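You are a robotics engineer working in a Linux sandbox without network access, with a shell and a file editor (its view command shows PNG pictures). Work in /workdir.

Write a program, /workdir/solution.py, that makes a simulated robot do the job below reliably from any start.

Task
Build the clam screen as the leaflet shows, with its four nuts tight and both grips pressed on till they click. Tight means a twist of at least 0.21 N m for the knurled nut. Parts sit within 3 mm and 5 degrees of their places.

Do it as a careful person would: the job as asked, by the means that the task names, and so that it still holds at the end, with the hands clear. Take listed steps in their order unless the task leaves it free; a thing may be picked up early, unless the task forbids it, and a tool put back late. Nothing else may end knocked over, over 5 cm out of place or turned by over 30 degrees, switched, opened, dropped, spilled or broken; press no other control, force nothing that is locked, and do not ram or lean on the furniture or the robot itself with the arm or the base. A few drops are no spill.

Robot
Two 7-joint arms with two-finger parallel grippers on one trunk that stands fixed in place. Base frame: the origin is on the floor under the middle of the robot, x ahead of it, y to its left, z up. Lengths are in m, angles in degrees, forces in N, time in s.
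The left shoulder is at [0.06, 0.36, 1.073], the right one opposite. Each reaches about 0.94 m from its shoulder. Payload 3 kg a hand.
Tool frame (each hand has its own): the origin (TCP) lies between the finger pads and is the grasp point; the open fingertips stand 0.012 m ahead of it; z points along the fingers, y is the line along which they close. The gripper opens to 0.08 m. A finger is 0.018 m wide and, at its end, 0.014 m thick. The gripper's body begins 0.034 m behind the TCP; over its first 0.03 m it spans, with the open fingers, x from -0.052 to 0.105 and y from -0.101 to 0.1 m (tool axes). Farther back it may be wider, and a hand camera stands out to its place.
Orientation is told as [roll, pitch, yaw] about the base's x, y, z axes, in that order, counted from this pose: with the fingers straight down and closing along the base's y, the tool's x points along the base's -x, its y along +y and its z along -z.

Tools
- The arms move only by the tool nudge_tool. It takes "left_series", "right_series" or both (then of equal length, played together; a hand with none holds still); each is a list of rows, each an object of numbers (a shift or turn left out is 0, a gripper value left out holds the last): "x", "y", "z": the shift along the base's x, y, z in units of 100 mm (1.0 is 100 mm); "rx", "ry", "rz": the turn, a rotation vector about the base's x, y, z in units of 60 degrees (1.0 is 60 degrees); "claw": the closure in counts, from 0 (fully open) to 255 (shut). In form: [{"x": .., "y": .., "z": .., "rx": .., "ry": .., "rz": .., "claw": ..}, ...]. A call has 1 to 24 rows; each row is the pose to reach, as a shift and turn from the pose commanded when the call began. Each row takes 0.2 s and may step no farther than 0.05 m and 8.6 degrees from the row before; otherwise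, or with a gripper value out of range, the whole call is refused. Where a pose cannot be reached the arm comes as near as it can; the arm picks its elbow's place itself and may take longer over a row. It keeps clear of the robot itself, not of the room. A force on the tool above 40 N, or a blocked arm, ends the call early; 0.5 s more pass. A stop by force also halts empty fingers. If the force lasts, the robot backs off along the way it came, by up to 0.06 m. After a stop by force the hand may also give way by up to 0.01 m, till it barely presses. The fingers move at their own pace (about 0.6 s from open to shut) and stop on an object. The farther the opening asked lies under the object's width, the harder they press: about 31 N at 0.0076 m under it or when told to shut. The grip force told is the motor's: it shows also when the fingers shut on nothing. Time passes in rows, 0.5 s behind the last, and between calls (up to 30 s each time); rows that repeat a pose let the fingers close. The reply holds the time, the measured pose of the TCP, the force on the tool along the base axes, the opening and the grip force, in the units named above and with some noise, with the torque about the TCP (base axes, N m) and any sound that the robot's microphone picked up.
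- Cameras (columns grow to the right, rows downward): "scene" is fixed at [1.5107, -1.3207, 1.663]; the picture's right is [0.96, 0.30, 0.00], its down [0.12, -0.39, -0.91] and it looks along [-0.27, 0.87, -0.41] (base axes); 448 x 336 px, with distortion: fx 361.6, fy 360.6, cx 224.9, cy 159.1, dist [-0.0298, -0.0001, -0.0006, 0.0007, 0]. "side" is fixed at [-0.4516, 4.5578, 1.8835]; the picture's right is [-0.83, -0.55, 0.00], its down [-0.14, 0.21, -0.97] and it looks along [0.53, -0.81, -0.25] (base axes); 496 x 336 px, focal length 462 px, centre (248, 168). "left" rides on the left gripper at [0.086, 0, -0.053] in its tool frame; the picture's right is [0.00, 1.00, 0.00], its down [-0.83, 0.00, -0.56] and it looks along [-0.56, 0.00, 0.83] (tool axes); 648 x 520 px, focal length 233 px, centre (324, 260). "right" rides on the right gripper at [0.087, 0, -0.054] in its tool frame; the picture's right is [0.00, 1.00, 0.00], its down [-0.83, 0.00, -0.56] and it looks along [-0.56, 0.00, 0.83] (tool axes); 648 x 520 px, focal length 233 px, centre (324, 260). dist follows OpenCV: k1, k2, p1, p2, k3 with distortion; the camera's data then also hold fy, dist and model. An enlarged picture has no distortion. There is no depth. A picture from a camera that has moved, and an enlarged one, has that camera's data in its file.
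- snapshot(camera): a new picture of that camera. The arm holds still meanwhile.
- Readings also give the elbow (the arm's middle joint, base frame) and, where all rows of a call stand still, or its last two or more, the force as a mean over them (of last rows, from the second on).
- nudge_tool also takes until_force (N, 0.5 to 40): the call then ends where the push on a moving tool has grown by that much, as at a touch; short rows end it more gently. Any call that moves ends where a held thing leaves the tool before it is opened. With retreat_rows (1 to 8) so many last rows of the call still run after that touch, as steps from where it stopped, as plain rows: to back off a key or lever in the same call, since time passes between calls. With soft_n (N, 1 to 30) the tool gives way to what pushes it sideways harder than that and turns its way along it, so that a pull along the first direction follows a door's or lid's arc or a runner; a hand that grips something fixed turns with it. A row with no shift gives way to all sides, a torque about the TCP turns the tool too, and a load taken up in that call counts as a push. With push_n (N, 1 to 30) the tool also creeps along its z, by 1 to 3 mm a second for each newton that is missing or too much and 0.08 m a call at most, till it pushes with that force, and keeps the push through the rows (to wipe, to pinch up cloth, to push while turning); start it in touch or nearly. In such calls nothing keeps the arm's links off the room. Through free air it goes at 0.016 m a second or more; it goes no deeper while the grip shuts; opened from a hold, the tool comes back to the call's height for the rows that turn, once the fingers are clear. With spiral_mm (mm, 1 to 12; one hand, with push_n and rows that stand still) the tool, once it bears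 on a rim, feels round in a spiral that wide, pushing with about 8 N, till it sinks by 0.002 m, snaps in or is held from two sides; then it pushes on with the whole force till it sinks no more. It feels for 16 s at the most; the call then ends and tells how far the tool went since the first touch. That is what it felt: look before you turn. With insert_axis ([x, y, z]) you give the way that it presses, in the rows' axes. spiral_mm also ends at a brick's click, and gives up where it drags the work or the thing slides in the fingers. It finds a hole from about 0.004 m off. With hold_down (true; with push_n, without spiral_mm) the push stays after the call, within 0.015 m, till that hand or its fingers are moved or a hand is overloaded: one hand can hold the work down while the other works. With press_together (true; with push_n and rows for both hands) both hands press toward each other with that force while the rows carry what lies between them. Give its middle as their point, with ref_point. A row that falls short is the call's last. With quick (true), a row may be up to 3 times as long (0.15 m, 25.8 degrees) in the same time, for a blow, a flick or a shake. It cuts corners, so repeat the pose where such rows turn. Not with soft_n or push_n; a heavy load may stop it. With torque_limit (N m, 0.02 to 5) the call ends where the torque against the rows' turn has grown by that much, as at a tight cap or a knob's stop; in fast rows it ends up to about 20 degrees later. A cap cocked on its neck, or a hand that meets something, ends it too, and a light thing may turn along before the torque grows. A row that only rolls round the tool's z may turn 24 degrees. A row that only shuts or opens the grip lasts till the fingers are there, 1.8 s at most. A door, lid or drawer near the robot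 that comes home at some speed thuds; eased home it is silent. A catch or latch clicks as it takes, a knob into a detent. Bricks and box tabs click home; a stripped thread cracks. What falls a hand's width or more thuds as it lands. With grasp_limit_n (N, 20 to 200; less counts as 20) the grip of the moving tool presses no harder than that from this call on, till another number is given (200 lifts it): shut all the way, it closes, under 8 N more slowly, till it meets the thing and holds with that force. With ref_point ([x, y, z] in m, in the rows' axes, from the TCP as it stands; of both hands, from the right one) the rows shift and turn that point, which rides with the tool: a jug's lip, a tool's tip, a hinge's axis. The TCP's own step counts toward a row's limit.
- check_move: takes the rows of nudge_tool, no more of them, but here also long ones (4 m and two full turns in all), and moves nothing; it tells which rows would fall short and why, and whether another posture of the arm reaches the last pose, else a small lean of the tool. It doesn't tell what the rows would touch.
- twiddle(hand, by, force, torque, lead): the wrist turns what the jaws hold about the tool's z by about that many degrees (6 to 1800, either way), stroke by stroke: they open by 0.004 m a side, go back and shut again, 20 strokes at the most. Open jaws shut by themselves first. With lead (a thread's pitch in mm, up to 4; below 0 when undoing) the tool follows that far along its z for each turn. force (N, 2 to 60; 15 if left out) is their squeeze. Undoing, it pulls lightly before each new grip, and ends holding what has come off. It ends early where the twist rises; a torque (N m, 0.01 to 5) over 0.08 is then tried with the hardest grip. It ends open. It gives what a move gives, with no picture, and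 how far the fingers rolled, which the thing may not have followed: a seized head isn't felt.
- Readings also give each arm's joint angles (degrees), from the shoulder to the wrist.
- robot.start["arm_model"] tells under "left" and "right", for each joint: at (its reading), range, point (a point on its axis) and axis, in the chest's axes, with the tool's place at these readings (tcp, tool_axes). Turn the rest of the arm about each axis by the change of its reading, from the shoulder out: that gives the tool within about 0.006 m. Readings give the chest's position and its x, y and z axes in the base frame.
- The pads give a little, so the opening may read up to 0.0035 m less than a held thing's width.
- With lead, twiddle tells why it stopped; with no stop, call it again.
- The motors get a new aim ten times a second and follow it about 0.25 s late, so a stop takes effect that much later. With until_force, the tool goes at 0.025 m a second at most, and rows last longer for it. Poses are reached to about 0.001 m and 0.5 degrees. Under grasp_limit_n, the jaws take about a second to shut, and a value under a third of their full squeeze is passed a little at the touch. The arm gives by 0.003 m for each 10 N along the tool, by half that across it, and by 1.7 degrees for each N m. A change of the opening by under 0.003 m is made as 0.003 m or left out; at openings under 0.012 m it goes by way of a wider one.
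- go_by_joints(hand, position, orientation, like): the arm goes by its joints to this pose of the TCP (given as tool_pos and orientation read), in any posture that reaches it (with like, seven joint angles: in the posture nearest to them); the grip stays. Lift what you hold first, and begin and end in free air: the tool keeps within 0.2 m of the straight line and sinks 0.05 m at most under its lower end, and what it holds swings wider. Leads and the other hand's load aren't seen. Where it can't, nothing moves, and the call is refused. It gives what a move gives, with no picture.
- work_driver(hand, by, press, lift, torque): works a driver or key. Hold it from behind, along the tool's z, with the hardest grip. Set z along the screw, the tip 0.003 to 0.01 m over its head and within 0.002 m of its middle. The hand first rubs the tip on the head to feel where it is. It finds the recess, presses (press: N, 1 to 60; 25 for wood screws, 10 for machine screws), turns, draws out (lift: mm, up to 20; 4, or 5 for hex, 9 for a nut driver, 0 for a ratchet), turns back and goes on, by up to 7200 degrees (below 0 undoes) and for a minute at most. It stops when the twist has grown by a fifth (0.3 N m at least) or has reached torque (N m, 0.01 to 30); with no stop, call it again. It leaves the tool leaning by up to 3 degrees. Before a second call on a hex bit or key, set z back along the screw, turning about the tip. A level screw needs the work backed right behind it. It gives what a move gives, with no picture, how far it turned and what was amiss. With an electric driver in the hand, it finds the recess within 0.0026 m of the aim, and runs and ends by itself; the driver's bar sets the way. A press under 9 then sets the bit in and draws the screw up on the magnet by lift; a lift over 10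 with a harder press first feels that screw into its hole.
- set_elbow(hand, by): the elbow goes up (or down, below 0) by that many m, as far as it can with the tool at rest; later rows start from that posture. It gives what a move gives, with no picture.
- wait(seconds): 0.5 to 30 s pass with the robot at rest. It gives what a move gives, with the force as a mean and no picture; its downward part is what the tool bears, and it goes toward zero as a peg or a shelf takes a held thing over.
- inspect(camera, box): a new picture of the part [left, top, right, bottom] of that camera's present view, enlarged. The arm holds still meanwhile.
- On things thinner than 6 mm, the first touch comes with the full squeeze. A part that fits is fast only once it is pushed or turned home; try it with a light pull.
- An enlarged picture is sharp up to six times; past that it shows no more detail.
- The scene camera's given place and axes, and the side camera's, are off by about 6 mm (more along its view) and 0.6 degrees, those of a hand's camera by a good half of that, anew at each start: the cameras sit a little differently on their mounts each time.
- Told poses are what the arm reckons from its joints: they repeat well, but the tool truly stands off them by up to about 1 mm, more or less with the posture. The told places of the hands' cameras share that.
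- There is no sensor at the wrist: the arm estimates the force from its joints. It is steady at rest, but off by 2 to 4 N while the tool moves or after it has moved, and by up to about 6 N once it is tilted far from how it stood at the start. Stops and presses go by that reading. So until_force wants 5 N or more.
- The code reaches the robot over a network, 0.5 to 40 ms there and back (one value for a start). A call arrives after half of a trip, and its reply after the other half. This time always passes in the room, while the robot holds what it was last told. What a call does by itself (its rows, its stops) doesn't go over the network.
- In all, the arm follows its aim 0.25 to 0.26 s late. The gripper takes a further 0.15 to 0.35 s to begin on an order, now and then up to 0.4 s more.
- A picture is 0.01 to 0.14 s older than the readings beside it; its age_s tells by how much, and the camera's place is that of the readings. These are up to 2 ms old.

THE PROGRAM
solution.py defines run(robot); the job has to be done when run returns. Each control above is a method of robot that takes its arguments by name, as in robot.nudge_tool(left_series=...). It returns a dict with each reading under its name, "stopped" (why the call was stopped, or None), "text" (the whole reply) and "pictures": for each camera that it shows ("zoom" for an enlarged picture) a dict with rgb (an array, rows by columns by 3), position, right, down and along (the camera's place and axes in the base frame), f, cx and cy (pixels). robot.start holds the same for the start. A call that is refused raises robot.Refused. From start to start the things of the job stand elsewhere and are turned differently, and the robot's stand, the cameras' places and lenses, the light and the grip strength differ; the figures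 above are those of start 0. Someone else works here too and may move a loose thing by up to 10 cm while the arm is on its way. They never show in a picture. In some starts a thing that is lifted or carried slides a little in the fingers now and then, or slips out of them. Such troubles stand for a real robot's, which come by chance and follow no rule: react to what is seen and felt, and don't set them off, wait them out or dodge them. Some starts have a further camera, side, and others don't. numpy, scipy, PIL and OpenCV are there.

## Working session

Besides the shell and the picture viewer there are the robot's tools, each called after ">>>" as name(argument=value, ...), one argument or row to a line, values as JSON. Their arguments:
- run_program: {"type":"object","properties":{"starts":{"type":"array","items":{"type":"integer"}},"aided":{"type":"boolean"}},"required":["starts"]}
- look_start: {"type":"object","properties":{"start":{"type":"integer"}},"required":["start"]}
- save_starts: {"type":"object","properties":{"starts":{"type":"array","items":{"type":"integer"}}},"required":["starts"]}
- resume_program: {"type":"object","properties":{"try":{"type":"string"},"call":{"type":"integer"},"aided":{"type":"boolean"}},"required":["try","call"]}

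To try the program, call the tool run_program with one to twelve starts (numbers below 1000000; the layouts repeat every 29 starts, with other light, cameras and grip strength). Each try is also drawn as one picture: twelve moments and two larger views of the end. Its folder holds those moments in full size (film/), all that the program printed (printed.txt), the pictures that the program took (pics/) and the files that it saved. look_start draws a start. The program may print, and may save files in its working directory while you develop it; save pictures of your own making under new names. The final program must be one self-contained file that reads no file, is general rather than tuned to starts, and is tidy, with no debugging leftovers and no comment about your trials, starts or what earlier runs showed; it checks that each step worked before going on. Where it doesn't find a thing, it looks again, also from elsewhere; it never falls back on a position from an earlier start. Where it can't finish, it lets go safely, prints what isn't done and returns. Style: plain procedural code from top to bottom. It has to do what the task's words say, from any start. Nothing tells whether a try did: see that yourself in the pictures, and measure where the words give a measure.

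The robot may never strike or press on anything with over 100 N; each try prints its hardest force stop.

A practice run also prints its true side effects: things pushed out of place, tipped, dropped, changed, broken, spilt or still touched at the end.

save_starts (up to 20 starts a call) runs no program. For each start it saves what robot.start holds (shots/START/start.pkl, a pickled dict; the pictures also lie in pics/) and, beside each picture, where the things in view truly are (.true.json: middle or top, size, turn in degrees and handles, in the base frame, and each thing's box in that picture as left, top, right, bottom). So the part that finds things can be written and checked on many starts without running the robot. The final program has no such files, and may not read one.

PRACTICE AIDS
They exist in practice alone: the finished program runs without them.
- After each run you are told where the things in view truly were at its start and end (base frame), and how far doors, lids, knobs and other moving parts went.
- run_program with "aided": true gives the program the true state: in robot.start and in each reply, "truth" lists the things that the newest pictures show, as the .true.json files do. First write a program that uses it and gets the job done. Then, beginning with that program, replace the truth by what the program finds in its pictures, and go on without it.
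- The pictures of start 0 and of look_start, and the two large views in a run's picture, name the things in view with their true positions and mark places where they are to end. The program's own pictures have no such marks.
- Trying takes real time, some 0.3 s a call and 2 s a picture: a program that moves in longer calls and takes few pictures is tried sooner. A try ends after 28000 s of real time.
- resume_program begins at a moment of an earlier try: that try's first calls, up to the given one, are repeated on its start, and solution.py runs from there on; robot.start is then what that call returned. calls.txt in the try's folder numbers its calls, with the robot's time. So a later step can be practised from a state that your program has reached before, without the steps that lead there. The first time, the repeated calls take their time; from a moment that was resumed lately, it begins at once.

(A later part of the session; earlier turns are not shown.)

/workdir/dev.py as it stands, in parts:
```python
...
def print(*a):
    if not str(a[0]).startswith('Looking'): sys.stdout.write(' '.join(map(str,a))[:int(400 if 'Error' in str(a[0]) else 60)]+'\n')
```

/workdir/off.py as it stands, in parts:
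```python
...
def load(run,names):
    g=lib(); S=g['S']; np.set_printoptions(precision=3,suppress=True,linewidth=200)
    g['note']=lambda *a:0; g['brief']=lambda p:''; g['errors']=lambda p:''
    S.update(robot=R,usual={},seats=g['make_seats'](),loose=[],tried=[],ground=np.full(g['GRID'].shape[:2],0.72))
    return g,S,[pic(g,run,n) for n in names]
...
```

```bash
cd /workdir && cat mk.sh fin.sh ls.sh ed.py dev.py e5.py e12.py
```

```text
#!/bin/bash
cd /workdir; cat src/*.py dev.py "$@" > solution.py; python3 -m py_compile solution.py
#!/bin/bash
cd /workdir; cat src/*.py | grep -v '#D$' | python3 -c "import sys; print(sys.stdin.read().rstrip())" > solution.py; python3 -m py_compile solution.py
python3 - <<'P'
import ast,re
s=open('/workdir/solution.py').read(); t=ast.parse(s)
names=[n.name for n in t.body if isinstance(n,ast.FunctionDef)]+[x.id for n in t.body if isinstance(n,ast.Assign) for x in n.targets if isinstance(x,ast.Name)]
print('unused',[n for n in names if len(re.findall(r'\b%s\b'%n,s))<2 and n!='run'])
import builtins
glob=set(names)|{'Trouble'}|{a.asname or a.name for n in t.body if isinstance(n,(ast.Import,ast.ImportFrom)) for a in n.names}
for f in [n for n in t.body if isinstance(n,ast.FunctionDef)]:
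    st={n.id for n in ast.walk(f) if isinstance(n,ast.Name) and isinstance(n.ctx,ast.Store)}|{n.arg for n in ast.walk(f) if isinstance(n,ast.arg)}|{n.name for n in ast.walk(f) if isinstance(n,(ast.FunctionDef,ast.ExceptHandler)) and n is not f and n.name}
    ld={n.id for n in ast.walk(f) if isinstance(n,ast.Name) and isinstance(n.ctx,ast.Load)}
    if ld-st-glob-set(dir(builtins)): print('undefined',f.name,ld-st-glob-set(dir(builtins)))
    if st-ld-{'_'}: print('never read',f.name,st-ld-{'_'})
    if st&set(names): print('shadows',f.name,st&set(names))
print(len(s.splitlines()),'lines, longest',max(map(len,s.splitlines())))
P
#!/bin/bash
python3 lg.py $1 2500 | sed 's/|[LR]ba@[0-9]* *//g; s/|sh@[0-9]* //g; s/!heard: snap!/S/g; s/|[LR]nu@[0-9]* [3-7]\.[0-9] tw tw tw T /N/g; s/|[LR]gr@[0-9]* [0-9.]* t-*[0-9.]* S p-*[0-9.]* /G/g; s/|[LR][br][le]@[0-9]*  /s/g; s/! [0-9]* ([a-z]* hand): the held thing left t[a-z]*! <<stopped in row [0-9]* ([a-z]* hand): the held[a-z ]*/<<DROP/g' | cut -c1-${2:-700}
def sub(f,a,b,n=1):
    f='/workdir/src/'+f if not f.startswith('/') else f
    import glob; f=glob.glob(f+'*')[0]
    s=open(f).read(); assert s.count(a)>=1,(f,a); assert n==0 or s.count(a)==n,(f,a,s.count(a)); open(f,'w').write(s.replace(a,b))
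def func(f,name,new):
    import glob,re; f=glob.glob('/workdir/src/'+f+'*')[0]; s=open(f).read()
    i=s.index('def '+name+'('); m=re.search(r'\n\n\n',s[i:]); j=i+m.end() if m else len(s)
    open(f,'w').write(s[:i]+(new.strip('\n')+'\n\n\n' if new.strip() else '')+s[j:])
def add(f,new):
    import glob; f=glob.glob('/workdir/src/'+f+'*')[0]; open(f,'a').write(new.strip('\n')+'\n\n\n')
import pickle,sys,traceback
_LOGF=open('log.txt','w'); _VIEWS=[]; _T={'truth':[],'n':0}
np.set_printoptions(precision=4,suppress=True,linewidth=250)
_NAME={'lodged':'knurled nut','leaning':'knurled nut','on edge':'knurled nut','upturned':'knurled nut','tipped':'notched strip','edged':'clamp strip','frame':'screen frame','blue':'notched strip','red':'clamp strip','bar':'screen bar','nut':'knurled nut','grip':'hand grip'}
def note(*a):
    _LOGF.write('[%d c%d %.0fs] '%(len(_VIEWS),_T['n'],S['reading']['time_s'])+' '.join('%.4g'%x if isinstance(x,float) else str(x) for x in a)+'\n'); _LOGF.flush()
def watch(name,r):
    _T['n']+=1
    if name=='snapshot': _T['truth']=r.get('truth') or []
    if r.get('stopped') and not any(k in r['stopped'] for k in ('as much as was asked','torque asked','left the','torque grew','twist')): note('!! STOP',[f.name for f in traceback.extract_stack()[-6:-3]],r['stopped'][:200])
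    for l in r['text'].splitlines():
        if l.startswith('heard') or 'left the' in l or 'slip' in l: note('!!',name,l[:200])
def where():
    return ' < '.join(f.name for f in traceback.extract_tb(sys.exc_info()[2])[:0:-1])
def errors(p):
    c=[t for t in _T['truth'] if t['name']==_NAME[p['kind']]]
    if not c: return '-'
    t=min(c,key=lambda t:np.linalg.norm(t['centre']-p['at']));e=(np.array(t['centre'])-p['at'])*1000
    if p['kind']=='frame': e[2]=0
    if np.abs(e).max()>40: return 'X'
    dy=wrap(t['yaw']+(90 if p['kind']=='bar' else 0)-heading(p['axes'][:,0]),180)
    return 'E%.0f,%.0f,%.0f'%tuple(e)+('' if p['kind']=='nut' else ' y%.0f'%dy)+' t%d'%t['tilt']
def extra(r):
    std=('time_s','left_','right_','chest','left joints','right joints','truth','stopped')
    return ' | '.join(l for l in r['text'].split('\n') if not l.startswith(std))[:260]
def show(h,tag=''):
    r=S['reading']; d=(pose(h)[0]-S['aim'][h][0])*1000
    note(tag,h[0],pose(h)[0],'off',d.round(1),'F',r[h+'_contact_force'],'T',r[h+'_wrist_torque'],'w',r[h+'_gripper_width'],r[h+'_grasp_force'],(r['stopped'] or '')[:90],extra(r))
def brief(p):
    return '%s %s y%.2f t%.1f%s'%(p['kind'],p['at'],heading(p['axes'][:,0]),np.degrees(np.arcsin(np.clip(p['axes'][2,0],-1,1))),' seen %.2f miss %.2f'%(p['seen'],p.get('miss',0)) if 'seen' in p else '')+(' other %.2f'%p['other'] if 'other' in p else '')
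def keep(v):
    v={k:x for k,x in v.items() if k not in('layers','rgb')}|{'png':cv2.imencode('.png',v['rgb'],[cv2.IMWRITE_PNG_COMPRESSION,1])[1],'truth':_T['truth'],'held':S['hold'][v['hand']],'frame':S.get('frame'),'filled':[s['filled'] for s in S['seats']]}
    _VIEWS.append(v)
def dump(name='state'):
    pickle.dump({k:v for k,v in S.items() if k!='robot'},open(name+'.pkl','wb'))
def checkpoint(name):
    note('CHECKPOINT',name); dump(name)
def restore(robot,path):
    S.update(pickle.load(open(path,'rb'))); S.setdefault('in_vain',[]); S['robot']=robot; S['reading']=robot.start if 'left_tool_pos' in robot.start else S['reading']
def guarded(f):
    def run(robot):
        try: f(robot)
        except Exception: note(traceback.format_exc()); print(traceback.format_exc()[-300:])
        finally: note('END'); dump(); pickle.dump(_VIEWS,open('views.pkl','wb'))
    return run
def print(*a):
    if not str(a[0]).startswith('Looking'): sys.stdout.write(' '.join(map(str,a))[:int(400 if 'Error' in str(a[0]) else 60)]+'\n')
run=guarded(run)
import glob
def _exp(robot):
    fs=glob.glob('/workdir/runs/051_start6[78]?/stock*.pkl')
    def far(f):
        r=pickle.load(open(f,'rb'))['reading']
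        return abs(r['time_s']-robot.start['time_s'])+1e3*np.abs(np.array(r['left_joint angles'])-robot.start['left_joint angles']).sum()
    f=min(fs,key=far)
    st=robot.start; restore(robot,f); note('RESTORED',f)
    if 'arm_model' not in st: st.update({k:v for k,v in pickle.load(open('/workdir/shots/0/start.pkl','rb')).items() if k in('arm_model',)})
    work()
def screw_down(hand,seat):
    seat['fast']=True; move(hand,S['aim'][hand][0]+UP*0.04,step=0.02)
run=guarded(_exp)
_fasten=fasten
def fasten(seat):
    _fasten(seat)
    if len(built('blue'))==2 and all(s['fast'] for s in built('blue')): raise KeyError('enough')
```

```bash
cd /workdir && sed -n 1,43p solution.py && sed -n 138,246p solution.py && sed -n 283,324p solution.py
```

```text
"""Builds the clam screen: notched strips, bars, clamp strips, nuts and grips, in that order."""
import contextlib
import math

import cv2
import numpy as np
from scipy import ndimage
from scipy.optimize import least_squares
from scipy.spatial.distance import cdist
from scipy.spatial.transform import Rotation

SIDE = {'left': 1, 'right': -1}
UP = np.array([0., 0., 1.])
TABLE = 0.720

# Length, width and height of the parts as they lie. A part's x runs along it, a grip's towards its bore.
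# 'tipped' is a notched strip on its side, with the notches towards its y; 'edged' is a clamp strip on its edge.
# A nut that has fallen on the table comes to rest in one of three ways, with its top tilted towards its x by TILT.
# One that is 'lodged' on or between other things may lie in any way, and its own axes are tilted with it.
FALLEN = ('leaning', 'on edge', 'upturned', 'lodged')
TILT = {'nut': 0, 'leaning': 41, 'on edge': 90, 'upturned': 180, 'lodged': 0}
SIZE = {'frame': (0.300, 0.194, 0.020), 'blue': (0.296, 0.022, 0.016), 'tipped': (0.296, 0.016, 0.022),
        'red': (0.296, 0.022, 0.009), 'edged': (0.296, 0.009, 0.022), 'bar': (0.192, 0.012, 0.012),
        'grip': (0.060, 0.025, 0.025), 'nut': (0.028, 0.028, 0.018), 'leaning': (0.030, 0.028, 0.022),
        'on edge': (0.018, 0.028, 0.028), 'upturned': (0.028, 0.028, 0.018), 'lodged': (0.028, 0.028, 0.018)}
MATERIAL = {'frame': 'steel', 'blue': 'blue', 'tipped': 'blue', 'red': 'red', 'edged': 'red', 'bar': 'steel', 'nut': 'brass',
            'grip': 'dark'}
NAME = {'blue': 'notched strip', 'tipped': 'notched strip', 'red': 'clamp strip', 'edged': 'clamp strip', 'bar': 'bar',
        'grip': 'grip', **dict.fromkeys(TILT, 'nut')}
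NEEDED = {'blue': 2, 'bar': 7, 'red': 2, 'nut': 4, 'grip': 2}
TIGHT = 0.21

# Posts of the frame, from its middle: place, radius and height of the tip.
STUDS = [(u, v, 0.003, 0.049) for v in (-0.085, 0.085) for u in (0.135, -0.135)]
PEGS = [(u, 0., 0.004, 0.032) for u in (0.138, -0.138)]

S = {}


class Trouble(Exception):
    """A step did not go as planned."""



# ---------------------------------------------------------------- motion

def act(name, **arguments):
    reply = getattr(S['robot'], name)(**arguments)
    if 'left_tool_pos' in reply:
        S['reading'] = reply
        S['sounds'] += ' '.join(line for line in reply['text'].splitlines() if line.startswith('heard'))
    return reply


def reading(hand, name):
    return np.array(S['reading'][hand + '_' + name])


def pose(hand):
    axes = Rotation.from_euler('xyz', reading(hand, 'orientation'), degrees=True).as_matrix() @ tool(180)
    return reading(hand, 'tool_pos') - UP * S['sag'][hand], axes


def claw_for(width):
    return float(np.clip(255 * (1 - width / 0.08), 0, 255))


def play(series, width=None, **options):
    """Runs each hand through its poses, one a row; returns the reply of the last call."""
    for first in range(0, max(map(len, series.values())), 20):
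        rows = {}
        for hand, poses in series.items():
            origin, start = S['aim'][hand]
            steps = [[*(point - origin) * 10, *Rotation.from_matrix(axes @ start.T).as_rotvec(degrees=True) / 60]
                     + ([] if width is None else [claw_for(width)]) for point, axes in poses[first:first + 20]]
            rows[hand + '_series'] = [dict(zip(('x', 'y', 'z', 'rx', 'ry', 'rz', 'claw'), map(float, s))) for s in steps]
        reply = act('nudge_tool', **rows, **options)
        short = 'out of reach' in reply['text']
        yielded = reply['stopped'] or short or 'push_n' in options or 'soft_n' in options
        for hand, poses in series.items():
            S['aim'][hand] = pose(hand) if yielded else poses[first:first + 20][-1]
        if short:
            raise Trouble('an arm fell short')
        if reply['stopped']:
            break
    return reply


def path(hand, start, goal, step):
    (origin, origin_axes), (point, axes) = start, goal
    lean0, side0 = split(hand, origin, origin_axes)
    lean1, side1 = split(hand, point, axes)
    angle = abs(side1 - side0) + np.degrees(np.linalg.norm(lean1 - lean0))
    count = max(1, math.ceil(max(np.linalg.norm(point - origin) / step, angle / 8.4)))
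    return [(origin + (point - origin) * t, turn(lean0 + (lean1 - lean0) * t) @ tool(side0 + (side1 - side0) * t))
            for t in np.arange(1, count + 1) / count]


def advance(hand, point=None, axes=None, width=None, step=0.04, **options):
    """Straight move; returns why it stopped early, or None."""
    point = S['aim'][hand][0] if point is None else np.array(point, float)
    poses = path(hand, S['aim'][hand], (point, S['aim'][hand][1] if axes is None else axes), step)
    return play({hand: poses + poses[-1:]}, width, **options)['stopped']


def move(hand, *goal, **options):
    stopped = advance(hand, *goal, **options)
    if stopped:
        raise Trouble(stopped)


def settle(hand):
    """In free air, makes up for what pushes and stops have left between the hand and its aim."""
    goal, measured = S['aim'][hand], pose(hand)
    if np.linalg.norm(measured[0] - goal[0]) > 0.0018 or angle_between(measured[1], goal[1]) > 0.8:
        S['aim'][hand] = measured
        move(hand, *goal)


def unwind(hand):
    """Turns the open hand about its fingers till the last joint is well inside its range."""
    point, axes = S['aim'][hand]
    joint = reading(hand, 'joint angles')[6]
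    excess = (joint - np.clip(joint, -135, 45)) * SIDE[hand]
    if abs(excess) > 1:
        play({hand: [(point, axes @ spin(yaw)) for yaw in np.linspace(0, excess, 6)[1:]]})


def set_jaws(hand, width):
    """Opens or shuts the fingers, once more if a force halts them; returns the opening reached."""
    for _ in range(2):
        if not play({hand: [S['aim'][hand]] * 4}, width)['stopped']:
            break
    return float(reading(hand, 'gripper_width'))


def repose(hand, point, axes):
    """Goes to a pose in free air by the joints, into the model's own posture."""
    joints = postures(hand, [(point, axes)])[0][0]
    angles = Rotation.from_matrix(axes @ tool(180).T).as_euler('xyz', degrees=True)
    try:
        act('go_by_joints', hand=hand, position=(point + UP * S['sag'][hand]).tolist(), orientation=angles.tolist(),
            like=joints.tolist())
    except S['robot'].Refused:
        return False
    S['aim'][hand] = pose(hand)
    return True


# ---------------------------------------------------------------- cameras

EYE = np.array([0.0865, 0, -0.0535])
    return point - axes @ (EYE + ray * distance), axes


def hole_at(view, guess, span, radius=0.0037):
    """Middle of the dark hole within `span` of the guess, on the guess's level, or None."""
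    ticks = np.arange(-span - 0.008, span + 0.0081, 0.00025)
    grid = guess + np.stack(np.broadcast_arrays(ticks[:, None], ticks[None], 0.), -1)
    image = view['rgb'].max(2).astype(np.float32)
    patch = sample(view, image, grid)
    reach = np.hypot(*np.mgrid[-28:29, -28:29]) * 0.00025
    core, rim = (cv2.filter2D(patch, -1, k / k.sum()) for k in
                 (reach < radius - 0.0003, (reach > radius + 0.0007) & (reach < 0.007)))
    depth = (1 - core / np.maximum(rim, 1))[32:-32, 32:-32]
    if depth.max() < 0.3:
        return None
    middle = grid[32:-32, 32:-32].reshape(-1, 3)[depth.argmax()]
    spokes = np.array([towards(a) for a in np.arange(32) * 11.25])
    radii, each = np.arange(0.001, 0.0071, 0.0001), np.arange(32)
    terms = np.c_[spokes[:, :2], np.ones(32)]
    for _ in range(3):
        profile = sample(view, image, middle + spokes[:, None] * radii[:, None])
        level = (np.median(profile[:, -12:], axis=1) + np.percentile(profile[:, :15], 30)) / 2
        dark = profile < level[:, None]
        good = dark.any(1) & ~dark[:, -1]
        if good.sum() < 20:
            return None
        last = np.minimum(len(radii) - 1 - dark[:, ::-1].argmax(1), len(radii) - 2)
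        rise = np.maximum(profile[each, last + 1] - profile[each, last], 1e-3)
        edge, weight = radii[last] + 0.0001 * (level - profile[each, last]) / rise, good * 1.
        for _ in range(4):
            circle = np.linalg.lstsq(terms * weight[:, None], edge * weight, rcond=None)[0]
            miss = edge - terms @ circle
            weight = good / np.sqrt(1 + (miss / 0.0002) ** 4)
        middle = middle + [circle[0], circle[1], 0]
    return middle if abs(circle[2] - radius + 0.0002) < 0.0009 and np.median(np.abs(miss)) < 0.0003 else None


# ---------------------------------------------------------------- colours and the chart of the table

CELL = 0.002
GRID = np.stack(np.meshgrid(np.arange(0.44, 1.06, CELL), np.arange(-0.84, 0.76, CELL), [0.], indexing='ij'), -1)[:, :, 0]
```

```bash
cd /workdir && sed -n 1565,1983p solution.py
```

```text
# ---------------------------------------------------------------- building

def make_seats():
    """The places of all parts in the order of the leaflet, in the frame's own axes."""
    seats = [make_part('blue', 0, v, 0.018, 0) for v in (-0.085, 0.085)]
    seats += [make_part('bar', 0.033 * i, 0, 0.022, 90) for i in range(-3, 4)]
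    seats += [make_part('red', 0, v, 0.0305, 0) for v in (-0.085, 0.085)]
    seats += [make_part('nut', u, v, 0.044, 0) for u, v, _, _ in STUDS]
    seats += [dict(kind='grip', at=np.array([u, v, 0.040]), axes=turn([0, math.pi / 2, 0])) for u, v, _, _ in PEGS]
    return [dict(seat, filled=False, fast=seat['kind'] == 'bar') for seat in seats]


def seat_goal(seat, yaw, rise=0.):
    """The seat in the room, with its part turned and raised."""
    goal = on_frame(seat)
    return dict(goal, at=goal['at'] + UP * rise, axes=spin(yaw) @ goal['axes'], yaw=yaw)


def urgency(part):
    """1 for a loose part that lies on the frame, -1 for one that lies under another part, else 0."""
    ground = footprint(part, -0.002)
    if any((ground & footprint(other, -0.002)).any() for other in S['loose'] if other['at'][2] > part['at'][2]):
        return -1
    return int((ground & footprint(S['frame'], 0)).any())


def plan_part(seat):
    """The most urgent and easiest (cost, hold, goal, hand, part) for filling a seat."""
    kind = seat['kind']
    goals = [seat_goal(seat, yaw, 0.008 * (kind == 'grip')) for yaw in range(0, 360, 20 if kind in ('nut', 'grip') else 180)]
    if kind == 'grip':
        # A hand that points away from the frame hides it from its camera.
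        inward = unit(at_height(S['frame']['at'] - goals[0]['at'], 0))
        goals = [dict(goal, cost=6 * ramp(goal['axes'][:, 2] @ inward, 0.3, 0.9)) for goal in goals]
    plans = [(np.inf, None, None, None, None)]
    for part in loose(kind):
        top = around(part)
        for hand in SIDE:
            if reach_from(hand, part['at']) < 0.95:
                cost, hold, goal = best_way(hand, ways_to_take(hand, part, True)[:24 if kind == 'nut' else 200], goals, top)
                way = np.linalg.norm(part['at'] - goals[0]['at']) * (kind in ('nut', 'grip'))
                plans.append((cost + 4 * way - 20 * urgency(part), hold, goal, hand, part))
    return min(plans, key=lambda plan: plan[0])


def sight_held(hand, view):
    """Notes where a held strip or nut really sits in the fingers, and masks the held part in the view."""
    check_hold(hand)
    hold, (point, axes) = S['hold'][hand], view['tool']
    if hold['kind'] in ('blue', 'red'):
        part = fit([view], carried(hand), 0.008, (0.01, 6), strip_rims(hold['kind']), 0.003)
        if part['seen'] > 0.45 and np.linalg.norm((point - part['at']) @ part['axes'] - hold['tcp']) < 0.0055:
            S['hold'][hand] = dict(hold, at=(part['at'] - point) @ axes, axes=axes.T @ part['axes'])
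    elif hold['kind'] == 'nut':
        depths = np.arange(0, 0.03, 0.0005)
        probes = point + np.array([[(0.0125, y, z) for z in depths] for y in (-0.0055, 0.0055)]) @ axes.T
        middle = depths[(sample(view, layer(view, ('brass',)), probes).max(0) > 0.5).argmin()] - 0.0035
        if middle > hold['at'][2] + 0.0025:
            S['hold'][hand] = dict(hold, at=at_height(hold['at'], middle))
    view['hidden'] = [corners(carried(hand))]


def sight_frame(views):
    before = make_frame(place_of(S['frame']))
    frame = fit(views, before, 0.005, (0.00002, 0.01), frame_rims(), 0.0015)
    if frame['seen'] < 0.35 or apart(frame, before) > 0.008:
        raise Trouble('the frame is not where it was seen')
    S['frame'] = frame


def hover(hand, goal):
    """Goes to the pose over the frame that goal() gives, measuring the frame and any held part on the way."""
    point, axes = goal()
    kind = S['hold'][hand] and S['hold'][hand]['kind']
    back = at_height(axes[:, 0] * 0.04 * (kind in ('blue', 'red')) - axes[:, 2] * 0.05, 0.02)
    sides = sorted([unit(at_height(axes[:, 1], 0)) * sign * 0.045 for sign in (1, -1)],
                   key=lambda side: np.linalg.norm(point + side - S['frame']['at']))
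    offsets = [back + side for side in sides] + [UP * 0.02 + side for side in sides] + [UP * 0.02]
    if kind in ('nut', 'grip'):
        coming = at_height(S['aim'][hand][0] - point, 0)
        offsets.insert(0, UP * 0.02 + coming * 0.045 / max(np.linalg.norm(coming), 0.045))
    views = []
    for offset in (in_reach(hand, point + offsets, axes) - point, 0):
        point, axes = goal()
        travel(hand, point + offset, axes)
        views.append(dict(look(hand), hidden=[]))
        if kind:
            sight_held(hand, views[-1])
        views[-1]['hidden'] += [corners(on_frame(seat)) for seat in built('bar', 'nut', 'grip')]
    sight_frame(views)
    move(hand, *goal())


def circle_down(hand, point, axes, radius):
    """Sinks in small circles, a strip swinging its far end too, so that the held part finds its post or notch."""
    hold = S['hold'][hand]
    strip = hold['kind'] in ('blue', 'red')
    pivot = axes @ max(placed(hold, [(0.135, 0, 0), (-0.135, 0, 0)]), key=lambda hole: hole[0]) * strip
    poses = []
    for i in range(1, 49 if strip else 25):
        swing = spin(0.55 * math.sin(i * math.pi / 6) * strip)
        poses.append((point + pivot - swing @ pivot + towards(45 * i) * radius - UP * 0.00029 * i, swing @ axes))
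    return play({hand: poses}, until_force=13)['stopped']


def put_in(hand, seat, yaw):
    """Lowers the held part into its seat, a nut as far as its thread and a grip part of the way, and lets go."""
    def pose_over(rise):
        return tool_pose(seat_goal(seat, yaw, rise), S['hold'][hand])

    # Heights over the seat: where the part meets its stud, notch or peg, how far it is lowered, and how far it must get.
    entry, end, enough = {'blue': (0.039, -0.001, 0.003), 'red': (0.023, -0.001, 0.003), 'bar': (0.010, 0, 0.0045),
                          'nut': (0.014, 0.004, 0.0095), 'grip': (0.023, 0.008, 0.013)}[seat['kind']]
    clear = 0.795 - corners(on_frame(seat))[:, 2].min()
    S['tried'].append((hand, *pose_over(0)))
    for radius in (0.0008, 0.0013, 0.0018):
        hover(hand, lambda: pose_over(clear))
        if not advance(hand, *pose_over(entry + 0.001), step=0.005, until_force=12):
            circle_down(hand, *pose_over(entry + 0.001), radius)
            advance(hand, *pose_over(end), step=0.003, until_force=8)
        check_hold(hand)
        if pose(hand)[0][2] - pose_over(0)[0][2] < enough:
            break
        move(hand, at_height(pose(hand)[0], pose_over(clear + 0.02)[0][2]), step=0.005)
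    else:
        raise Trouble('a %s does not go into its seat' % NAME[seat['kind']])
    seat['filled'] = True
    S['tried'] = []
    if seat['kind'] == 'red':
        # Pushed outwards against its studs, a clamp strip cannot ride on the shoulders of the bars.
        outward = unit(at_height(on_frame(seat)['at'] - S['frame']['at'], 0))
        advance(hand, pose_over(end)[0] + outward * 0.0018, step=0.001, until_force=9)
    if seat['kind'] == 'nut':
        set_jaws(hand, 0.042)
        S['hold'][hand] = None
        screw_down(hand, seat)
    elif seat['kind'] == 'grip':
        let_go(hand, 0.02)
    else:
        let_go(hand, 0.007)
        seat['filled'] = is_seated([look(hand)], seat)
        if not seat['filled']:
            raise Trouble('a %s is not seen in its seat' % NAME[seat['kind']])


def draw_rack(hand):
    """Where bars lie beyond reach, draws their rack a little nearer by the bar just gripped; tells whether it did."""
    start = carried(hand)['at']
    others = [reach_from(hand, bar['at']) for bar in loose('bar') if np.linalg.norm(bar['at'] - start) < 0.3]
    if len(others) < 2 or max(others) < 0.852 or S['drawn']:
        return False
    S['drawn'] = True
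    shift = towards(bearing(hand, start)) * -min(max(others) - 0.83, 0.042)
    move(hand, S['aim'][hand][0] + shift, step=0.003, until_force=20)
    S['origin'][hand] = carried(hand)
    move(hand, S['aim'][hand][0] + towards(bearing(hand, start)) * 0.001)
    return True


def fill(seat):
    """Brings a part to its seat or, where none can be brought as things lie, makes that possible."""
    _, hold, goal, hand, part = plan_part(seat)
    kind = seat['kind']
    if hand:
        if take(hand, part, hold):
            drawn = kind == 'bar' and draw_rack(hand)
            lift(hand)
            put_in(hand, seat, goal['yaw'])
            if drawn:
                take_stock(survey_views())
    elif not loose(kind):
        raise Trouble('a %s is not in sight' % NAME[kind])
    elif not bring_frame():
        users = sorted(SIDE, key=lambda hand: reach_from(hand, on_frame(seat)['at']))
        parts = sorted(loose(kind), key=lambda part: reach_from(users[0], part['at'])) if kind in ('nut', 'grip') else []
        if not parts:
            raise Trouble('the hands cannot get at a %s' % NAME[kind])
        if not any(shift_part(part, users, footprint(S['frame'], 0.03)) for part in parts):
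            free_part(parts[0])


def way_out(part):
    """The direction in which a part that is hemmed in has most room; for a lodged nut, away from the frame's long side."""
    if part['kind'] == 'lodged':
        return S['frame']['axes'][:, 1] * np.sign((S['frame']['at'] - part['at']) @ S['frame']['axes'][:, 1])
    gap = np.minimum(ndimage.distance_transform_edt(around(part) < TABLE + 0.001) * CELL, S['top'] - 0.02)
    trail = solid(part)[::20, None], np.array([[0.01], [0.02], [0.03]])
    return max(map(towards, range(0, 360, 20)), key=lambda way: np.minimum(gap[cell_of(trail[0] + trail[1] * way)], 0.03).mean())


def draw_clear(hand, part):
    """Sets the shut fingertips on a small part and draws it into the open; False if they cannot get at it."""
    points = placed(part, nut_shape(TILT[part['kind']]).reshape(-1, 3)) if part['kind'] in TILT else solid(part)
    crown, way = points[points[:, 2] > points[:, 2].max() - 0.0008].mean(0), way_out(part)
    poses = [(crown + way * ahead + UP * 0.012, tool(heading(way) + side, pitch))
             for pitch in (0, 20, 35) for ahead in (-0.005, 0, 0.005) for side in range(0, 360, 90)]
    costs = strain(hand, poses, around(part) + 0.004, 0) + np.repeat((0, 3, 6), 12)
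    if not np.isfinite(costs.min()):
        return False
    point, axes = poses[costs.argmin()]
    travel(hand, point + UP * 0.03, axes, 0)
    advance(hand, point - UP * 0.003, step=0.003, until_force=5)
    touch = S['aim'][hand][0]
    play({hand: [(touch + way * 0.003 * max(i, 0), axes) for i in range(-4, 12)]}, push_n=6)
    move(hand, S['aim'][hand][0] + UP * 0.04, step=0.02)
    return True


def free_part(part):
    """Moves a fallen nut or a hemmed-in part to a free spot or, seeing no way to, looks closer and draws it clear."""
    hands = sorted(SIDE, key=lambda hand: reach_from(hand, part['at']))
    if shift_part(part, hands, footprint(S['frame'], 0.03)):
        return
    for _ in range(3):
        part.update(refit(close_views(hands[0], part, part['at'], viewing_axes(hands[0], part['at'])), part))
        if part['seen'] < 0.35:
            S['in_vain'].append(part['at'])
            raise Trouble('a %s is not where it was seen' % NAME[part['kind']])
        if any(ways_to_take(hand, part, False) for hand in hands) or not draw_clear(hands[0], part):
            break
        if part['kind'] != 'lodged':
            take_stock(survey_views())
            break


# ---------------------------------------------------------------- making fast

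def reach_for(seat, rise, width):
    """Brings the handier hand, pointing down, over a nut or grip on the frame; returns the hand."""
    point = on_frame(seat)['at'] + UP * rise
    top = heights(S['loose'] + [S['frame']] + [on_frame(other) for other in built() if other is not seat])
    options = []
    for hand in SIDE:
        poses = [(point, tool(bearing(hand, point) + side * SIDE[hand])) for side in range(45, 240, 15)]
        costs = strain(hand, poses, top, width) + reach_from(hand, point)
        options += [(cost, hand, axes) for cost, (_, axes) in zip(costs, poses)]
    cost, hand, axes = min(options, key=lambda option: option[0])
    if not np.isfinite(cost):
        raise Trouble('the hands cannot get at a %s on the frame' % NAME[seat['kind']])
    travel(hand, point + UP * 0.07, axes, width)
    S['tried'].append((hand, point, axes))
    hover(hand, lambda: (on_frame(seat)['at'] + UP * (rise + 0.05), axes))
    return hand


def screw_down(hand, seat):
    """Runs down and tightens the nut between the open fingers, keeping their tips well above the clamp strip."""
    level = on_frame(seat)['at'][2]
    for _ in range(7):
        move(hand, at_height(S['aim'][hand][0], level + 0.011), step=0.005)
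        snug = act('twiddle', hand=hand, by=1800, lead=1.0, torque=TIGHT)['stopped']
        S['aim'][hand] = pose(hand)
        if reading(hand, 'gripper_width') < 0.03:
            raise Trouble('a nut is not between the fingers')
        unwind(hand)
        if snug and tighten(hand, at_height(S['aim'][hand][0], level + 0.008)):
            seat['fast'] = True
            move(hand, S['aim'][hand][0] + UP * 0.04, step=0.02)
            return
    raise Trouble('a nut does not get tight')


def tighten(hand, point):
    """Turns a snug nut on with the hardest grip till the pads slip; tells whether the twist is then a tight nut's."""
    start = tool(bearing(hand, point) + 135 * SIDE[hand] + 30)
    felt = []
    for limit in [{}] * 4 + [dict(torque_limit=TIGHT)] * 3:
        move(hand, point, start, 0.042)
        if abs(set_jaws(hand, 0) - SIZE['nut'][0]) > 0.004:
            raise Trouble('a nut is not between the fingers')
        felt.append(bool(play({hand: [(point, spin(-8 * i) @ start) for i in range(1, 7)]}, **limit)['stopped']))
        set_jaws(hand, 0.042)
    return sum(felt[4:]) >= 2


def press_home(seat):
    """Presses the grip that stands on its peg with the fingertips till it clicks."""
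    hand = reach_for(seat, 0.045, 0)
    head = on_frame(seat)['at'] + UP * 0.044
    move(hand, head + UP * 0.028, step=0.01, until_force=12)
    touched = advance(hand, head - UP * 0.006, step=0.003, until_force=6)
    seat['filled'] = bool(touched)
    for push in (24, 30, 30) if touched else ():
        play({hand: [S['aim'][hand]] * 12}, push_n=push)
        seat['fast'] = S['sounds'].count('snap') > sum(other['fast'] for other in built('grip'))
        if seat['fast']:
            break
    move(hand, head + UP * 0.04, step=0.02)
    settle(hand)
    if not seat['fast']:
        raise Trouble('a grip does not click home')


def check_strip(seat):
    """Makes sure that a strip is down on both its studs; if one end rides on a stud's tip, it counts as loose again."""
    goal = on_frame(seat)
    hand = min(SIDE, key=lambda hand: np.linalg.norm(S['aim'][hand][0] - goal['at']))
    views = [view for mark in placed(goal, [(0.06, 0, 0), (-0.06, 0, 0)]) for view in from_above(hand, mark)]
    found = fit(views, goal, 0.005, (0.01, 5)) if views else goal
    seat['filled'] = seat['fast'] = (corners(found) - corners(goal))[:, 2].max() < 0.011
    if not seat['filled']:
        S['loose'].append(found)


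def fasten(seat):
    if seat['kind'] == 'grip':
        press_home(seat)
    elif seat['kind'] == 'nut':
        hand = reach_for(seat, 0.011, 0.042)
        move(hand, on_frame(seat)['at'] + UP * 0.011, step=0.005, until_force=9)
        screw_down(hand, seat)
    else:
        check_strip(seat)


# ---------------------------------------------------------------- the job

def get_ready(shift):
    """Raises the hands, learns the table and calibrates the hands' cameras."""
    together({hand: home(hand) for hand in SIDE}, 0.045, 0.08)
    views = survey_views(shift)
    for view in views[::2]:
        learn_table(view)
    S['top'] = table_top(views)
    marks = [at_height(nut['at'], 0.738) for nut in find_nuts(views, S['top'] > 0) if nut['seen'] > 0.3]
    if not marks:
        raise Trouble('no nut is in sight')
    for hand in reversed(SIDE):
        calibrate(hand, np.array(marks))
    views = [mounted(view) for view in views]
    S['top'] = table_top(views)
    take_stock(views)


def put_back(hand):
    """Sets what the hand holds down where it came from or, if it cannot get there, gently on what lies below."""
    try:
        carry(hand, S['origin'][hand])
    except Trouble:
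        if reading(hand, 'gripper_width') > 0.002:
            if not S['top'][cell_of(carried(hand)['at'])]:
                raise
            with contextlib.suppress(Trouble):
                advance(hand, at_height(pose(hand)[0], TABLE), step=0.004, until_force=7)
    let_go(hand, 0.012)


def free_hands():
    """Puts back what a hand still holds, and takes the hands out of the work."""
    for hand in SIDE:
        S['aim'][hand] = pose(hand)
    act('wait', seconds=1)
    for hand in SIDE:
        if S['hold'][hand] and reading(hand, 'gripper_width') > 0.002:
            put_back(hand)
        S['hold'][hand] = None
        if pose(hand)[0][2] < 0.82:
            with contextlib.suppress(Trouble):
                let_go(hand, 0.007)
        unwind(hand)
    for hand in SIDE:
        park(hand)


def work_on(seat):
    """Does the next thing that brings a seat nearer to holding its part fast."""
    if seat['filled']:
        fasten(seat)
        return
    if not built():
        bring_frame()
    fallen = [nut for nut in loose(*FALLEN) if seat['kind'] == 'nut' or urgency(nut) > 0]
    if loose('tipped') and 1 not in map(urgency, loose('blue')):
        stand_up(loose('tipped')[0])
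    elif loose('edged') and seat['kind'] == 'red' and not loose('red'):
        topple(loose('edged')[0])
    elif fallen:
        free_part(fallen[0])
    else:
        fill(seat)


def build():
    """Takes the leaflet's steps in their order."""
    for seat in S['seats']:
        steps = 0
        while not (seat['filled'] and seat['fast']):
            steps += 1
            if steps > 11:
                raise Trouble('the work does not advance')
            work_on(seat)


def run(robot):
    S.update(robot=robot, reading=robot.start, sounds='', usual={}, seats=make_seats(), loose=[], tried=[], origin={},
             ground=np.full(GRID.shape[:2], TABLE), mount={hand: np.zeros(6) for hand in SIDE},
             sag=dict.fromkeys(SIDE, 0.), hold=dict.fromkeys(SIDE), drawn=False, in_vain=[])
    S['aim'] = {hand: pose(hand) for hand in SIDE}
    setbacks = []
    while next_seat() and setbacks.count(len(built())) < 6:
        shift = (0, -0.03, -0.055, 0.03)[len(setbacks) % 4]
        try:
            if 'frame' in S:
                free_hands()
                take_stock(survey_views(shift))
            else:
                get_ready(shift)
            build()
        except (Trouble, robot.Refused, ValueError, cv2.error) as trouble:
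            print('Looking again:', str(trouble).split(';')[0])
            setbacks.append(len(built()))
    for _ in range(3):
        try:
            free_hands()
            break
        except (Trouble, robot.Refused) as trouble:
            print('The hands are not clear yet:', trouble)
    left = [NAME[seat['kind']] for seat in S['seats'] if not (seat['filled'] and seat['fast'])]
    print('Not in place or not fast: %s.' % ', '.join(left) if left else 'The screen is built.')
```

```bash
cd /workdir && sed -n 1178,1240p solution.py && sed -n 1345,1430p solution.py && sed -n 1057,1103p solution.py && cat e5.py
```

```text
# ---------------------------------------------------------------- getting about

def home(hand):
    return np.array([0.45, 0.42 * SIDE[hand], 1.05]), tool(90 * SIDE[hand])


def load_points(hand):
    """Points of the hand and of what it holds, in the tool's frame."""
    shapes = [BODY[::3], finger_points(0.08)]
    if S['hold'][hand]:
        length, width, height = SIZE[S['hold'][hand]['kind']]
        box = lattice((-length / 2, length / 2), (-width / 2, width / 2), (-height / 2, height / 2), step=0.03)
        shapes.append(placed(S['hold'][hand], box))
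    return np.concatenate(shapes)


def route(hand, stations, step):
    poses, start = [], S['aim'][hand]
    for station in stations:
        if np.linalg.norm(station[0] - start[0]) > 1e-4 or not np.allclose(station[1], start[1], atol=1e-3):
            poses += path(hand, start, station, step)
            start = station
    return poses + [stations[-1]]


def travel(hand, point, axes, width=None):
    """Rises clear of the work, crosses over, drawing the arm in where it must, and comes down to the pose."""
    for other in SIDE:
        if other != hand and np.linalg.norm(point - home(hand)[0]) > 0.001:
            park(other)
    shape = load_points(hand)
    tall = ndimage.maximum_filter(S['ground'], 15) > 0.9
    ends = [S['aim'][hand], (np.array(point, float), axes)]
    near_by = np.linalg.norm(ends[0][0] - ends[1][0]) < 0.15 and angle_between(ends[0][1], ends[1][1]) < 15
    safe = (0.812 if built('grip') else 0.79) + (0.02 if S['hold'][hand] else 0)
    for pull in (0, 0.05, 0.1, 0.15, 0.2):
        inward = [towards(bearing(hand, p)) * (0 if near_by else np.clip(reach_from(hand, p) - 0.76 + 2 * pull, 0, 0.1 + pull))
                  for p, _ in ends]
        gates = [(p - shift, r) for (p, r), shift in zip(ends, inward)]
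        swept = np.array([p + shape @ r.T for p, r in path(hand, *gates, 0.02)])
        if not tall[cell_of(swept)].any():
            break
    level = safe + max(-(shape @ r.T)[:, 2].min() for _, r in path(hand, *gates, 1) + ends)
    stations = [(at_height(p, max(p[2], level)), r) for p, r in (ends[0], *gates, ends[1])] + ends[1:]
    stopped = play({hand: route(hand, stations, 0.03 if S['hold'][hand] else 0.045)}, width)['stopped']
    if stopped:
        raise Trouble(stopped)
    settle(hand)


def park(hand):
    """Takes the hand home, by the joints where its posture is in the way."""
    if np.linalg.norm(S['aim'][hand][0] - home(hand)[0]) < 0.01:
        return
    try:
        travel(hand, *home(hand))
    except Trouble:
        if pose(hand)[0][2] < 0.81 or not repose(hand, *home(hand)):
            raise
    if np.abs(postures(hand, [home(hand)])[0][0] - reading(hand, 'joint angles')).max() > 25:
        repose(hand, *home(hand))


    return dict(found, seen=found['seen'] * (found['miss'] < 0.8)) if hole is None else dict(found, at=hole - UP * 0.009)


def take(hand, part, hold):
    """Looks closely at a loose part, grips it and checks the grip; False if it lies otherwise than planned."""
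    planned, planned_axes = tool_pose(part, hold)
    S['tried'].append((hand, planned, planned_axes))
    views = close_views(hand, part, planned, planned_axes)
    found = refit(views, part)
    if found['seen'] < 0.45:
        S['in_vain'].append(part['at'])
        raise Trouble('a %s is not where it was seen' % NAME[part['kind']])
    if found['kind'] == 'blue' and not notches_up(views, found):
        raise Trouble('a notched strip lies upside down')
    S['tried'].pop()
    part.update(found)
    lodged = part['kind'] == hold['kind'] == 'lodged'
    fresh = ways_to_take(hand, part, False) if lodged else []
    if fresh:
        hold = fresh[0]
        planned, planned_axes = tool_pose(part, hold)
    point, axes = tool_pose(part, hold)
    change = max(np.linalg.norm(point - planned) / 0.012, angle_between(axes, planned_axes) / 9)
    fits = np.isfinite(strain(hand, [(point, axes)], around(part), hold['opening'])[0])
    if part['kind'] != hold['kind'] or change > (2.5 if fits else 1):
        return False
    S['tried'].append((hand, point, axes))
    move(hand, point + 0.03 * (-axes[:, 2] if lodged else UP), axes, hold['opening'], step=0.015)
    if advance(hand, point, step=0.005, until_force=9) and pose(hand)[0][2] > point[2] + 0.003:
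        raise Trouble('the fingers do not get round the %s' % NAME[part['kind']])
    S['loose'] = [other for other in S['loose'] if other is not part]
    S['hold'][hand] = levelled(hold)
    S['origin'][hand] = carried(hand)
    set_jaws(hand, 0)
    if not holds_it(hand):
        S['in_vain'].append(part['at'])
        set_jaws(hand, hold['opening'])
        S['hold'][hand] = None
        raise Trouble('the fingers do not find the %s' % NAME[hold['kind']])
    return True


def holds_it(hand):
    hold = S['hold'][hand]
    width, leeway = (0.021, 0.012) if hold['kind'] == 'lodged' else (hold['width'], 0.004)
    return abs(reading(hand, 'gripper_width') + 0.001 - width) < leeway


def check_hold(hand):
    if not holds_it(hand):
        raise Trouble('the fingers do not hold the %s' % NAME[S['hold'][hand]['kind']])


def lift(hand):
    move(hand, S['aim'][hand][0] + UP * 0.02, step=0.005)
    check_hold(hand)


def let_go(hand, play_room):
    set_jaws(hand, min(reading(hand, 'gripper_width') + 0.001 + play_room, 0.08))
    S['hold'][hand] = None
    move(hand, S['aim'][hand][0] + UP * 0.04, step=0.02)


def back_out(hand):
    """Draws the opened fingers off a part along their own line."""
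    S['hold'][hand] = None
    point, axes = S['aim'][hand]
    move(hand, in_reach(hand, [point - axes[:, 2] * way for way in (0.05, 0.035, 0.025, 0.015)], axes), step=0.01)


def carry(hand, goal):
    """Carries what the hand holds to a free place and lowers it there."""
    point, axes = tool_pose(goal, S['hold'][hand])
    travel(hand, point + UP * 0.035, axes)
    if reading(hand, 'gripper_width') < 0.002:
        raise Trouble('the %s has left the fingers' % NAME[goal['kind']])
    advance(hand, point + UP * 0.0005, step=0.004, until_force=7)


def set_down(hand, goal):
    carry(hand, goal)
    S['loose'].append(goal.get('after', goal))
    let_go(hand, 0.012)




def holds_for(kind, building):
    """The ways to hold a part for building it in, or for only moving it."""
    if kind == 'lodged':
        return disc_holds()
    if kind == 'nut' and building:
        rows = [(0, side, 0, 0, -0.0065, 0) for side in range(0, 360, 15)]
    elif kind in TILT:
        rows = nut_holds(kind)
    elif kind == 'grip' and building:
        rows = [(0.011, 180, pitch, roll, -0.009, abs(pitch + 25) / 10 + abs(roll) / 10)
                for pitch in (-30, -25, -18) for roll in (-12, 0, 12)]
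    elif kind == 'grip':
        rows = [(along, side, pitch, roll, -0.008, abs(pitch) / 60 + abs(roll) / 20 + abs(along) * 60)
                for along in (-0.019, -0.01, 0, 0.01, 0.019) for side in (0, 180) for pitch in (-20, 0, 20, 35, 45)
                for roll in (-18, 0, 18)]
        rows += [(along, side, pitch, 0, -0.008, 1 + abs(pitch) / 60 + abs(along) * 250)
                 for along in (-0.008, -0.004, 0, 0.004, 0.008) for side in (90, 270) for pitch in (-20, 0, 20, 35, 45)]
    elif kind in ('tipped', 'edged'):
        rows = [(along, side, pitch, 0, tip, abs(pitch) / 25 + abs(along) * 20 + tip * 100) for side in (0, 180)
                for along in np.outer((1, -1), (0.0165, 0.05, 0.0825, 0.115, 0.135, 0.144)).ravel()
                for pitch in (-8, 0, 8) for tip in (0.004, 0.006)]
    elif kind == 'bar':
        rows = [(along, side, pitch, roll, tip, abs(pitch) / 20 + abs(roll) / 15 + cost + (tip + 0.006) * 200)
                for along, cost in ((-0.045, 6), (-0.015, 0.9), (0, 0.3), (0.008, 0), (0.02, 0.5), (0.045, 5))
                for side in (0, 180) for pitch in (-12, 0, 15)
                for roll in (-23, -18, -10, 0, 10, 18, 23) for tip in (-0.006, -0.004)]
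    else:
        tips = (-0.006, -0.004, 0.003) if kind == 'blue' else (-0.003, -0.001)
        rows = [(along, side, pitch, 0, tip, abs(pitch) / 25 + cost + (tip - tips[0]) * 1000) for side in (0, 180)
                for along, cost in ((0.144, 12), (0.135, 10), (0.12, 8), (0.1, 3), (0.0825, 0.8), (0.066, 0.3), (0.05, 0),
                                    (0.0165, 2), (-0.0165, 3), (-0.05, 4), (-0.0825, 9), (-0.115, 13))
                for pitch in (-22, -15, -8, 0, 10, 20, 30, 40) for tip in tips]
    return [make_hold(kind, *row[:5], opening, row[5]) for row in rows for opening in (0.014, 0.007)]


def tool_pose(part, hold):
    axes = part['axes'] @ hold['axes'].T
    return part['at'] - axes @ hold['at'], axes


def carried(hand):
    point, axes = pose(hand)
    return dict(S['hold'][hand], at=point + axes @ S['hold'][hand]['at'], axes=axes @ S['hold'][hand]['axes'])


run=guarded(run)
```

```bash
cd /workdir && python3 -c "
from PIL import Image, ImageDraw
import json
names=['232_left','234_left','245_left','247_left','257_left','260_left']
W,H=648,520
im=Image.new('RGB',(W*3,H*2))
for i,n in enumerate(names):
    a=Image.open('runs/061_start1411/pics/%s.png'%n).convert('RGB')
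    ImageDraw.Draw(a).text((4,4),n,fill=(255,255,0))
    im.paste(a,((i%3)*W,(i//3)*H))
    j=json.load(open('runs/061_start1411/pics/%s.json'%n)); print(n,{k:j[k] for k in j if k in('position','along','right')})
im.save('/tmp/m1411b.png')
"; ls runs/061_start1411/pics | sed -n 1,200p | grep png | tr '\n' ' '; sed -n 1,20p /dev/null; grep -n '#D$' src/80_build.py
```

```text
232_left {'position': [0.5875, 0.1157, 0.8825], 'right': [0.9996, 0.0281, -0.0049], 'along': [0.0117, -0.5625, -0.8267]}
234_left {'position': [0.5451, 0.0764, 0.8613], 'right': [0.9997, 0.0233, -0.0036], 'along': [0.0107, -0.5823, -0.8129]}
245_left {'position': [0.5919, 0.1181, 0.8821], 'right': [0.9999, 0.0139, -0.0045], 'along': [0.0042, -0.5739, -0.8189]}
247_left {'position': [0.5474, 0.0843, 0.8504], 'right': [1.0, 0.0036, 0.0024], 'along': [0.0043, -0.6821, -0.7313]}
257_left {'position': [0.5916, 0.136, 0.862], 'right': [0.9998, 0.0217, -0.0025], 'along': [0.0144, -0.7393, -0.6733]}
260_left {'position': [0.5456, 0.0864, 0.8422], 'right': [0.9996, 0.0279, -0.0032], 'along': [0.0184, -0.7361, -0.6767]}
000_left.png 000_right.png 000_scene.png 000_side.png 004_left.png 006_left.png 010_right.png 013_right.png 015_right.png 018_right.png 020_right.png 023_right.png 025_right.png 027_right.png 033_left.png 035_left.png 037_left.png 040_left.png 042_left.png 044_left.png 047_left.png 050_left.png 052_left.png 065_left.png 068_left.png 082_left.png 084_left.png 099_right.png 101_right.png 113_left.png 115_left.png 119_right.png 121_right.png 124_right.png 128_right.png 130_right.png 144_right.png 147_right.png 159_right.png 161_right.png 176_left.png 177_right.png 186_left.png 187_right.png 190_left.png 194_left.png 196_left.png 202_left.png 204_left.png 214_left.png 216_left.png 218_left.png 221_left.png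 224_left.png 226_left.png 232_left.png 234_left.png 245_left.png 247_left.png 257_left.png 260_left.png 273_right.png 275_right.png 279_left.png 281_left.png 286_right.png 288_right.png 292_left.png 294_left.png 299_right.png 301_right.png 305_left.png 308_left.png 313_right.png 315_right.png 318_left.png 320_left.png 326_right.png 328_right.png 331_left.png 333_left.png 52:        note('held', brief(part), 'shift', ((part['at'] - carried(hand)['at']) @ axes * 1000).round(2), Rotation.from_matrix(axes.T @ part['axes'] @ carried(hand)['axes'].T @ axes).as_rotvec(degrees=True).round(2))  #D
59:        note('nut depth %.1f' % (middle * 1000))  #D
62:    note('carried', hold['kind'], errors(carried(hand)), 'w', reading(hand, 'gripper_width'), reading(hand, 'grasp_force'))  #D
69:    note('frame', brief(frame), errors(frame))  #D
123:            show(hand, 'entry')  #D
125:            note('felt %.1f' % ((pose(hand)[0][2] - pose_over(0)[0][2]) * 1000), reading(hand, 'contact_force'), bool(S['reading']['stopped']))  #D
127:        note('down %.1f' % ((pose(hand)[0][2] - pose_over(0)[0][2]) * 1000), reading(hand, 'contact_force'), bool(S['reading']['stopped']))  #D
140:        show(hand, 'outward')  #D
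163:    show(hand, 'drawn')  #D
174:        note('plan', _, hand, brief(part), brief(goal), np.degrees(split(hand, *tool_pose(part, hold))[0]).round())  #D
208:    note('draw', way, costs.round(1))  #D
216:    show(hand, 'drawn')  #D
228:        note('closer', brief(part), errors(part))  #D
266:        show(hand, 'twiddle')  #D
285:        force = reading(hand, 'grasp_force')  #D
288:    look(hand); note('twists', force, felt, [t['yaw'] for t in _T['truth'] if t['name'] == 'knurled nut' and np.linalg.norm(t['centre'] - point) < 0.02])  #D
298:    note('touch %.1f' % ((pose(hand)[0][2] - head[2]) * 1000), touched, S['sounds'][-60:])  #D
302:        note('pressed %.1f' % ((pose(hand)[0][2] - head[2]) * 1000), reading(hand, 'contact_force'))  #D
318:    note('flat', len(views), brief(found), ((corners(found) - corners(goal))[::4, 2] * 1000).round(1))  #D
```

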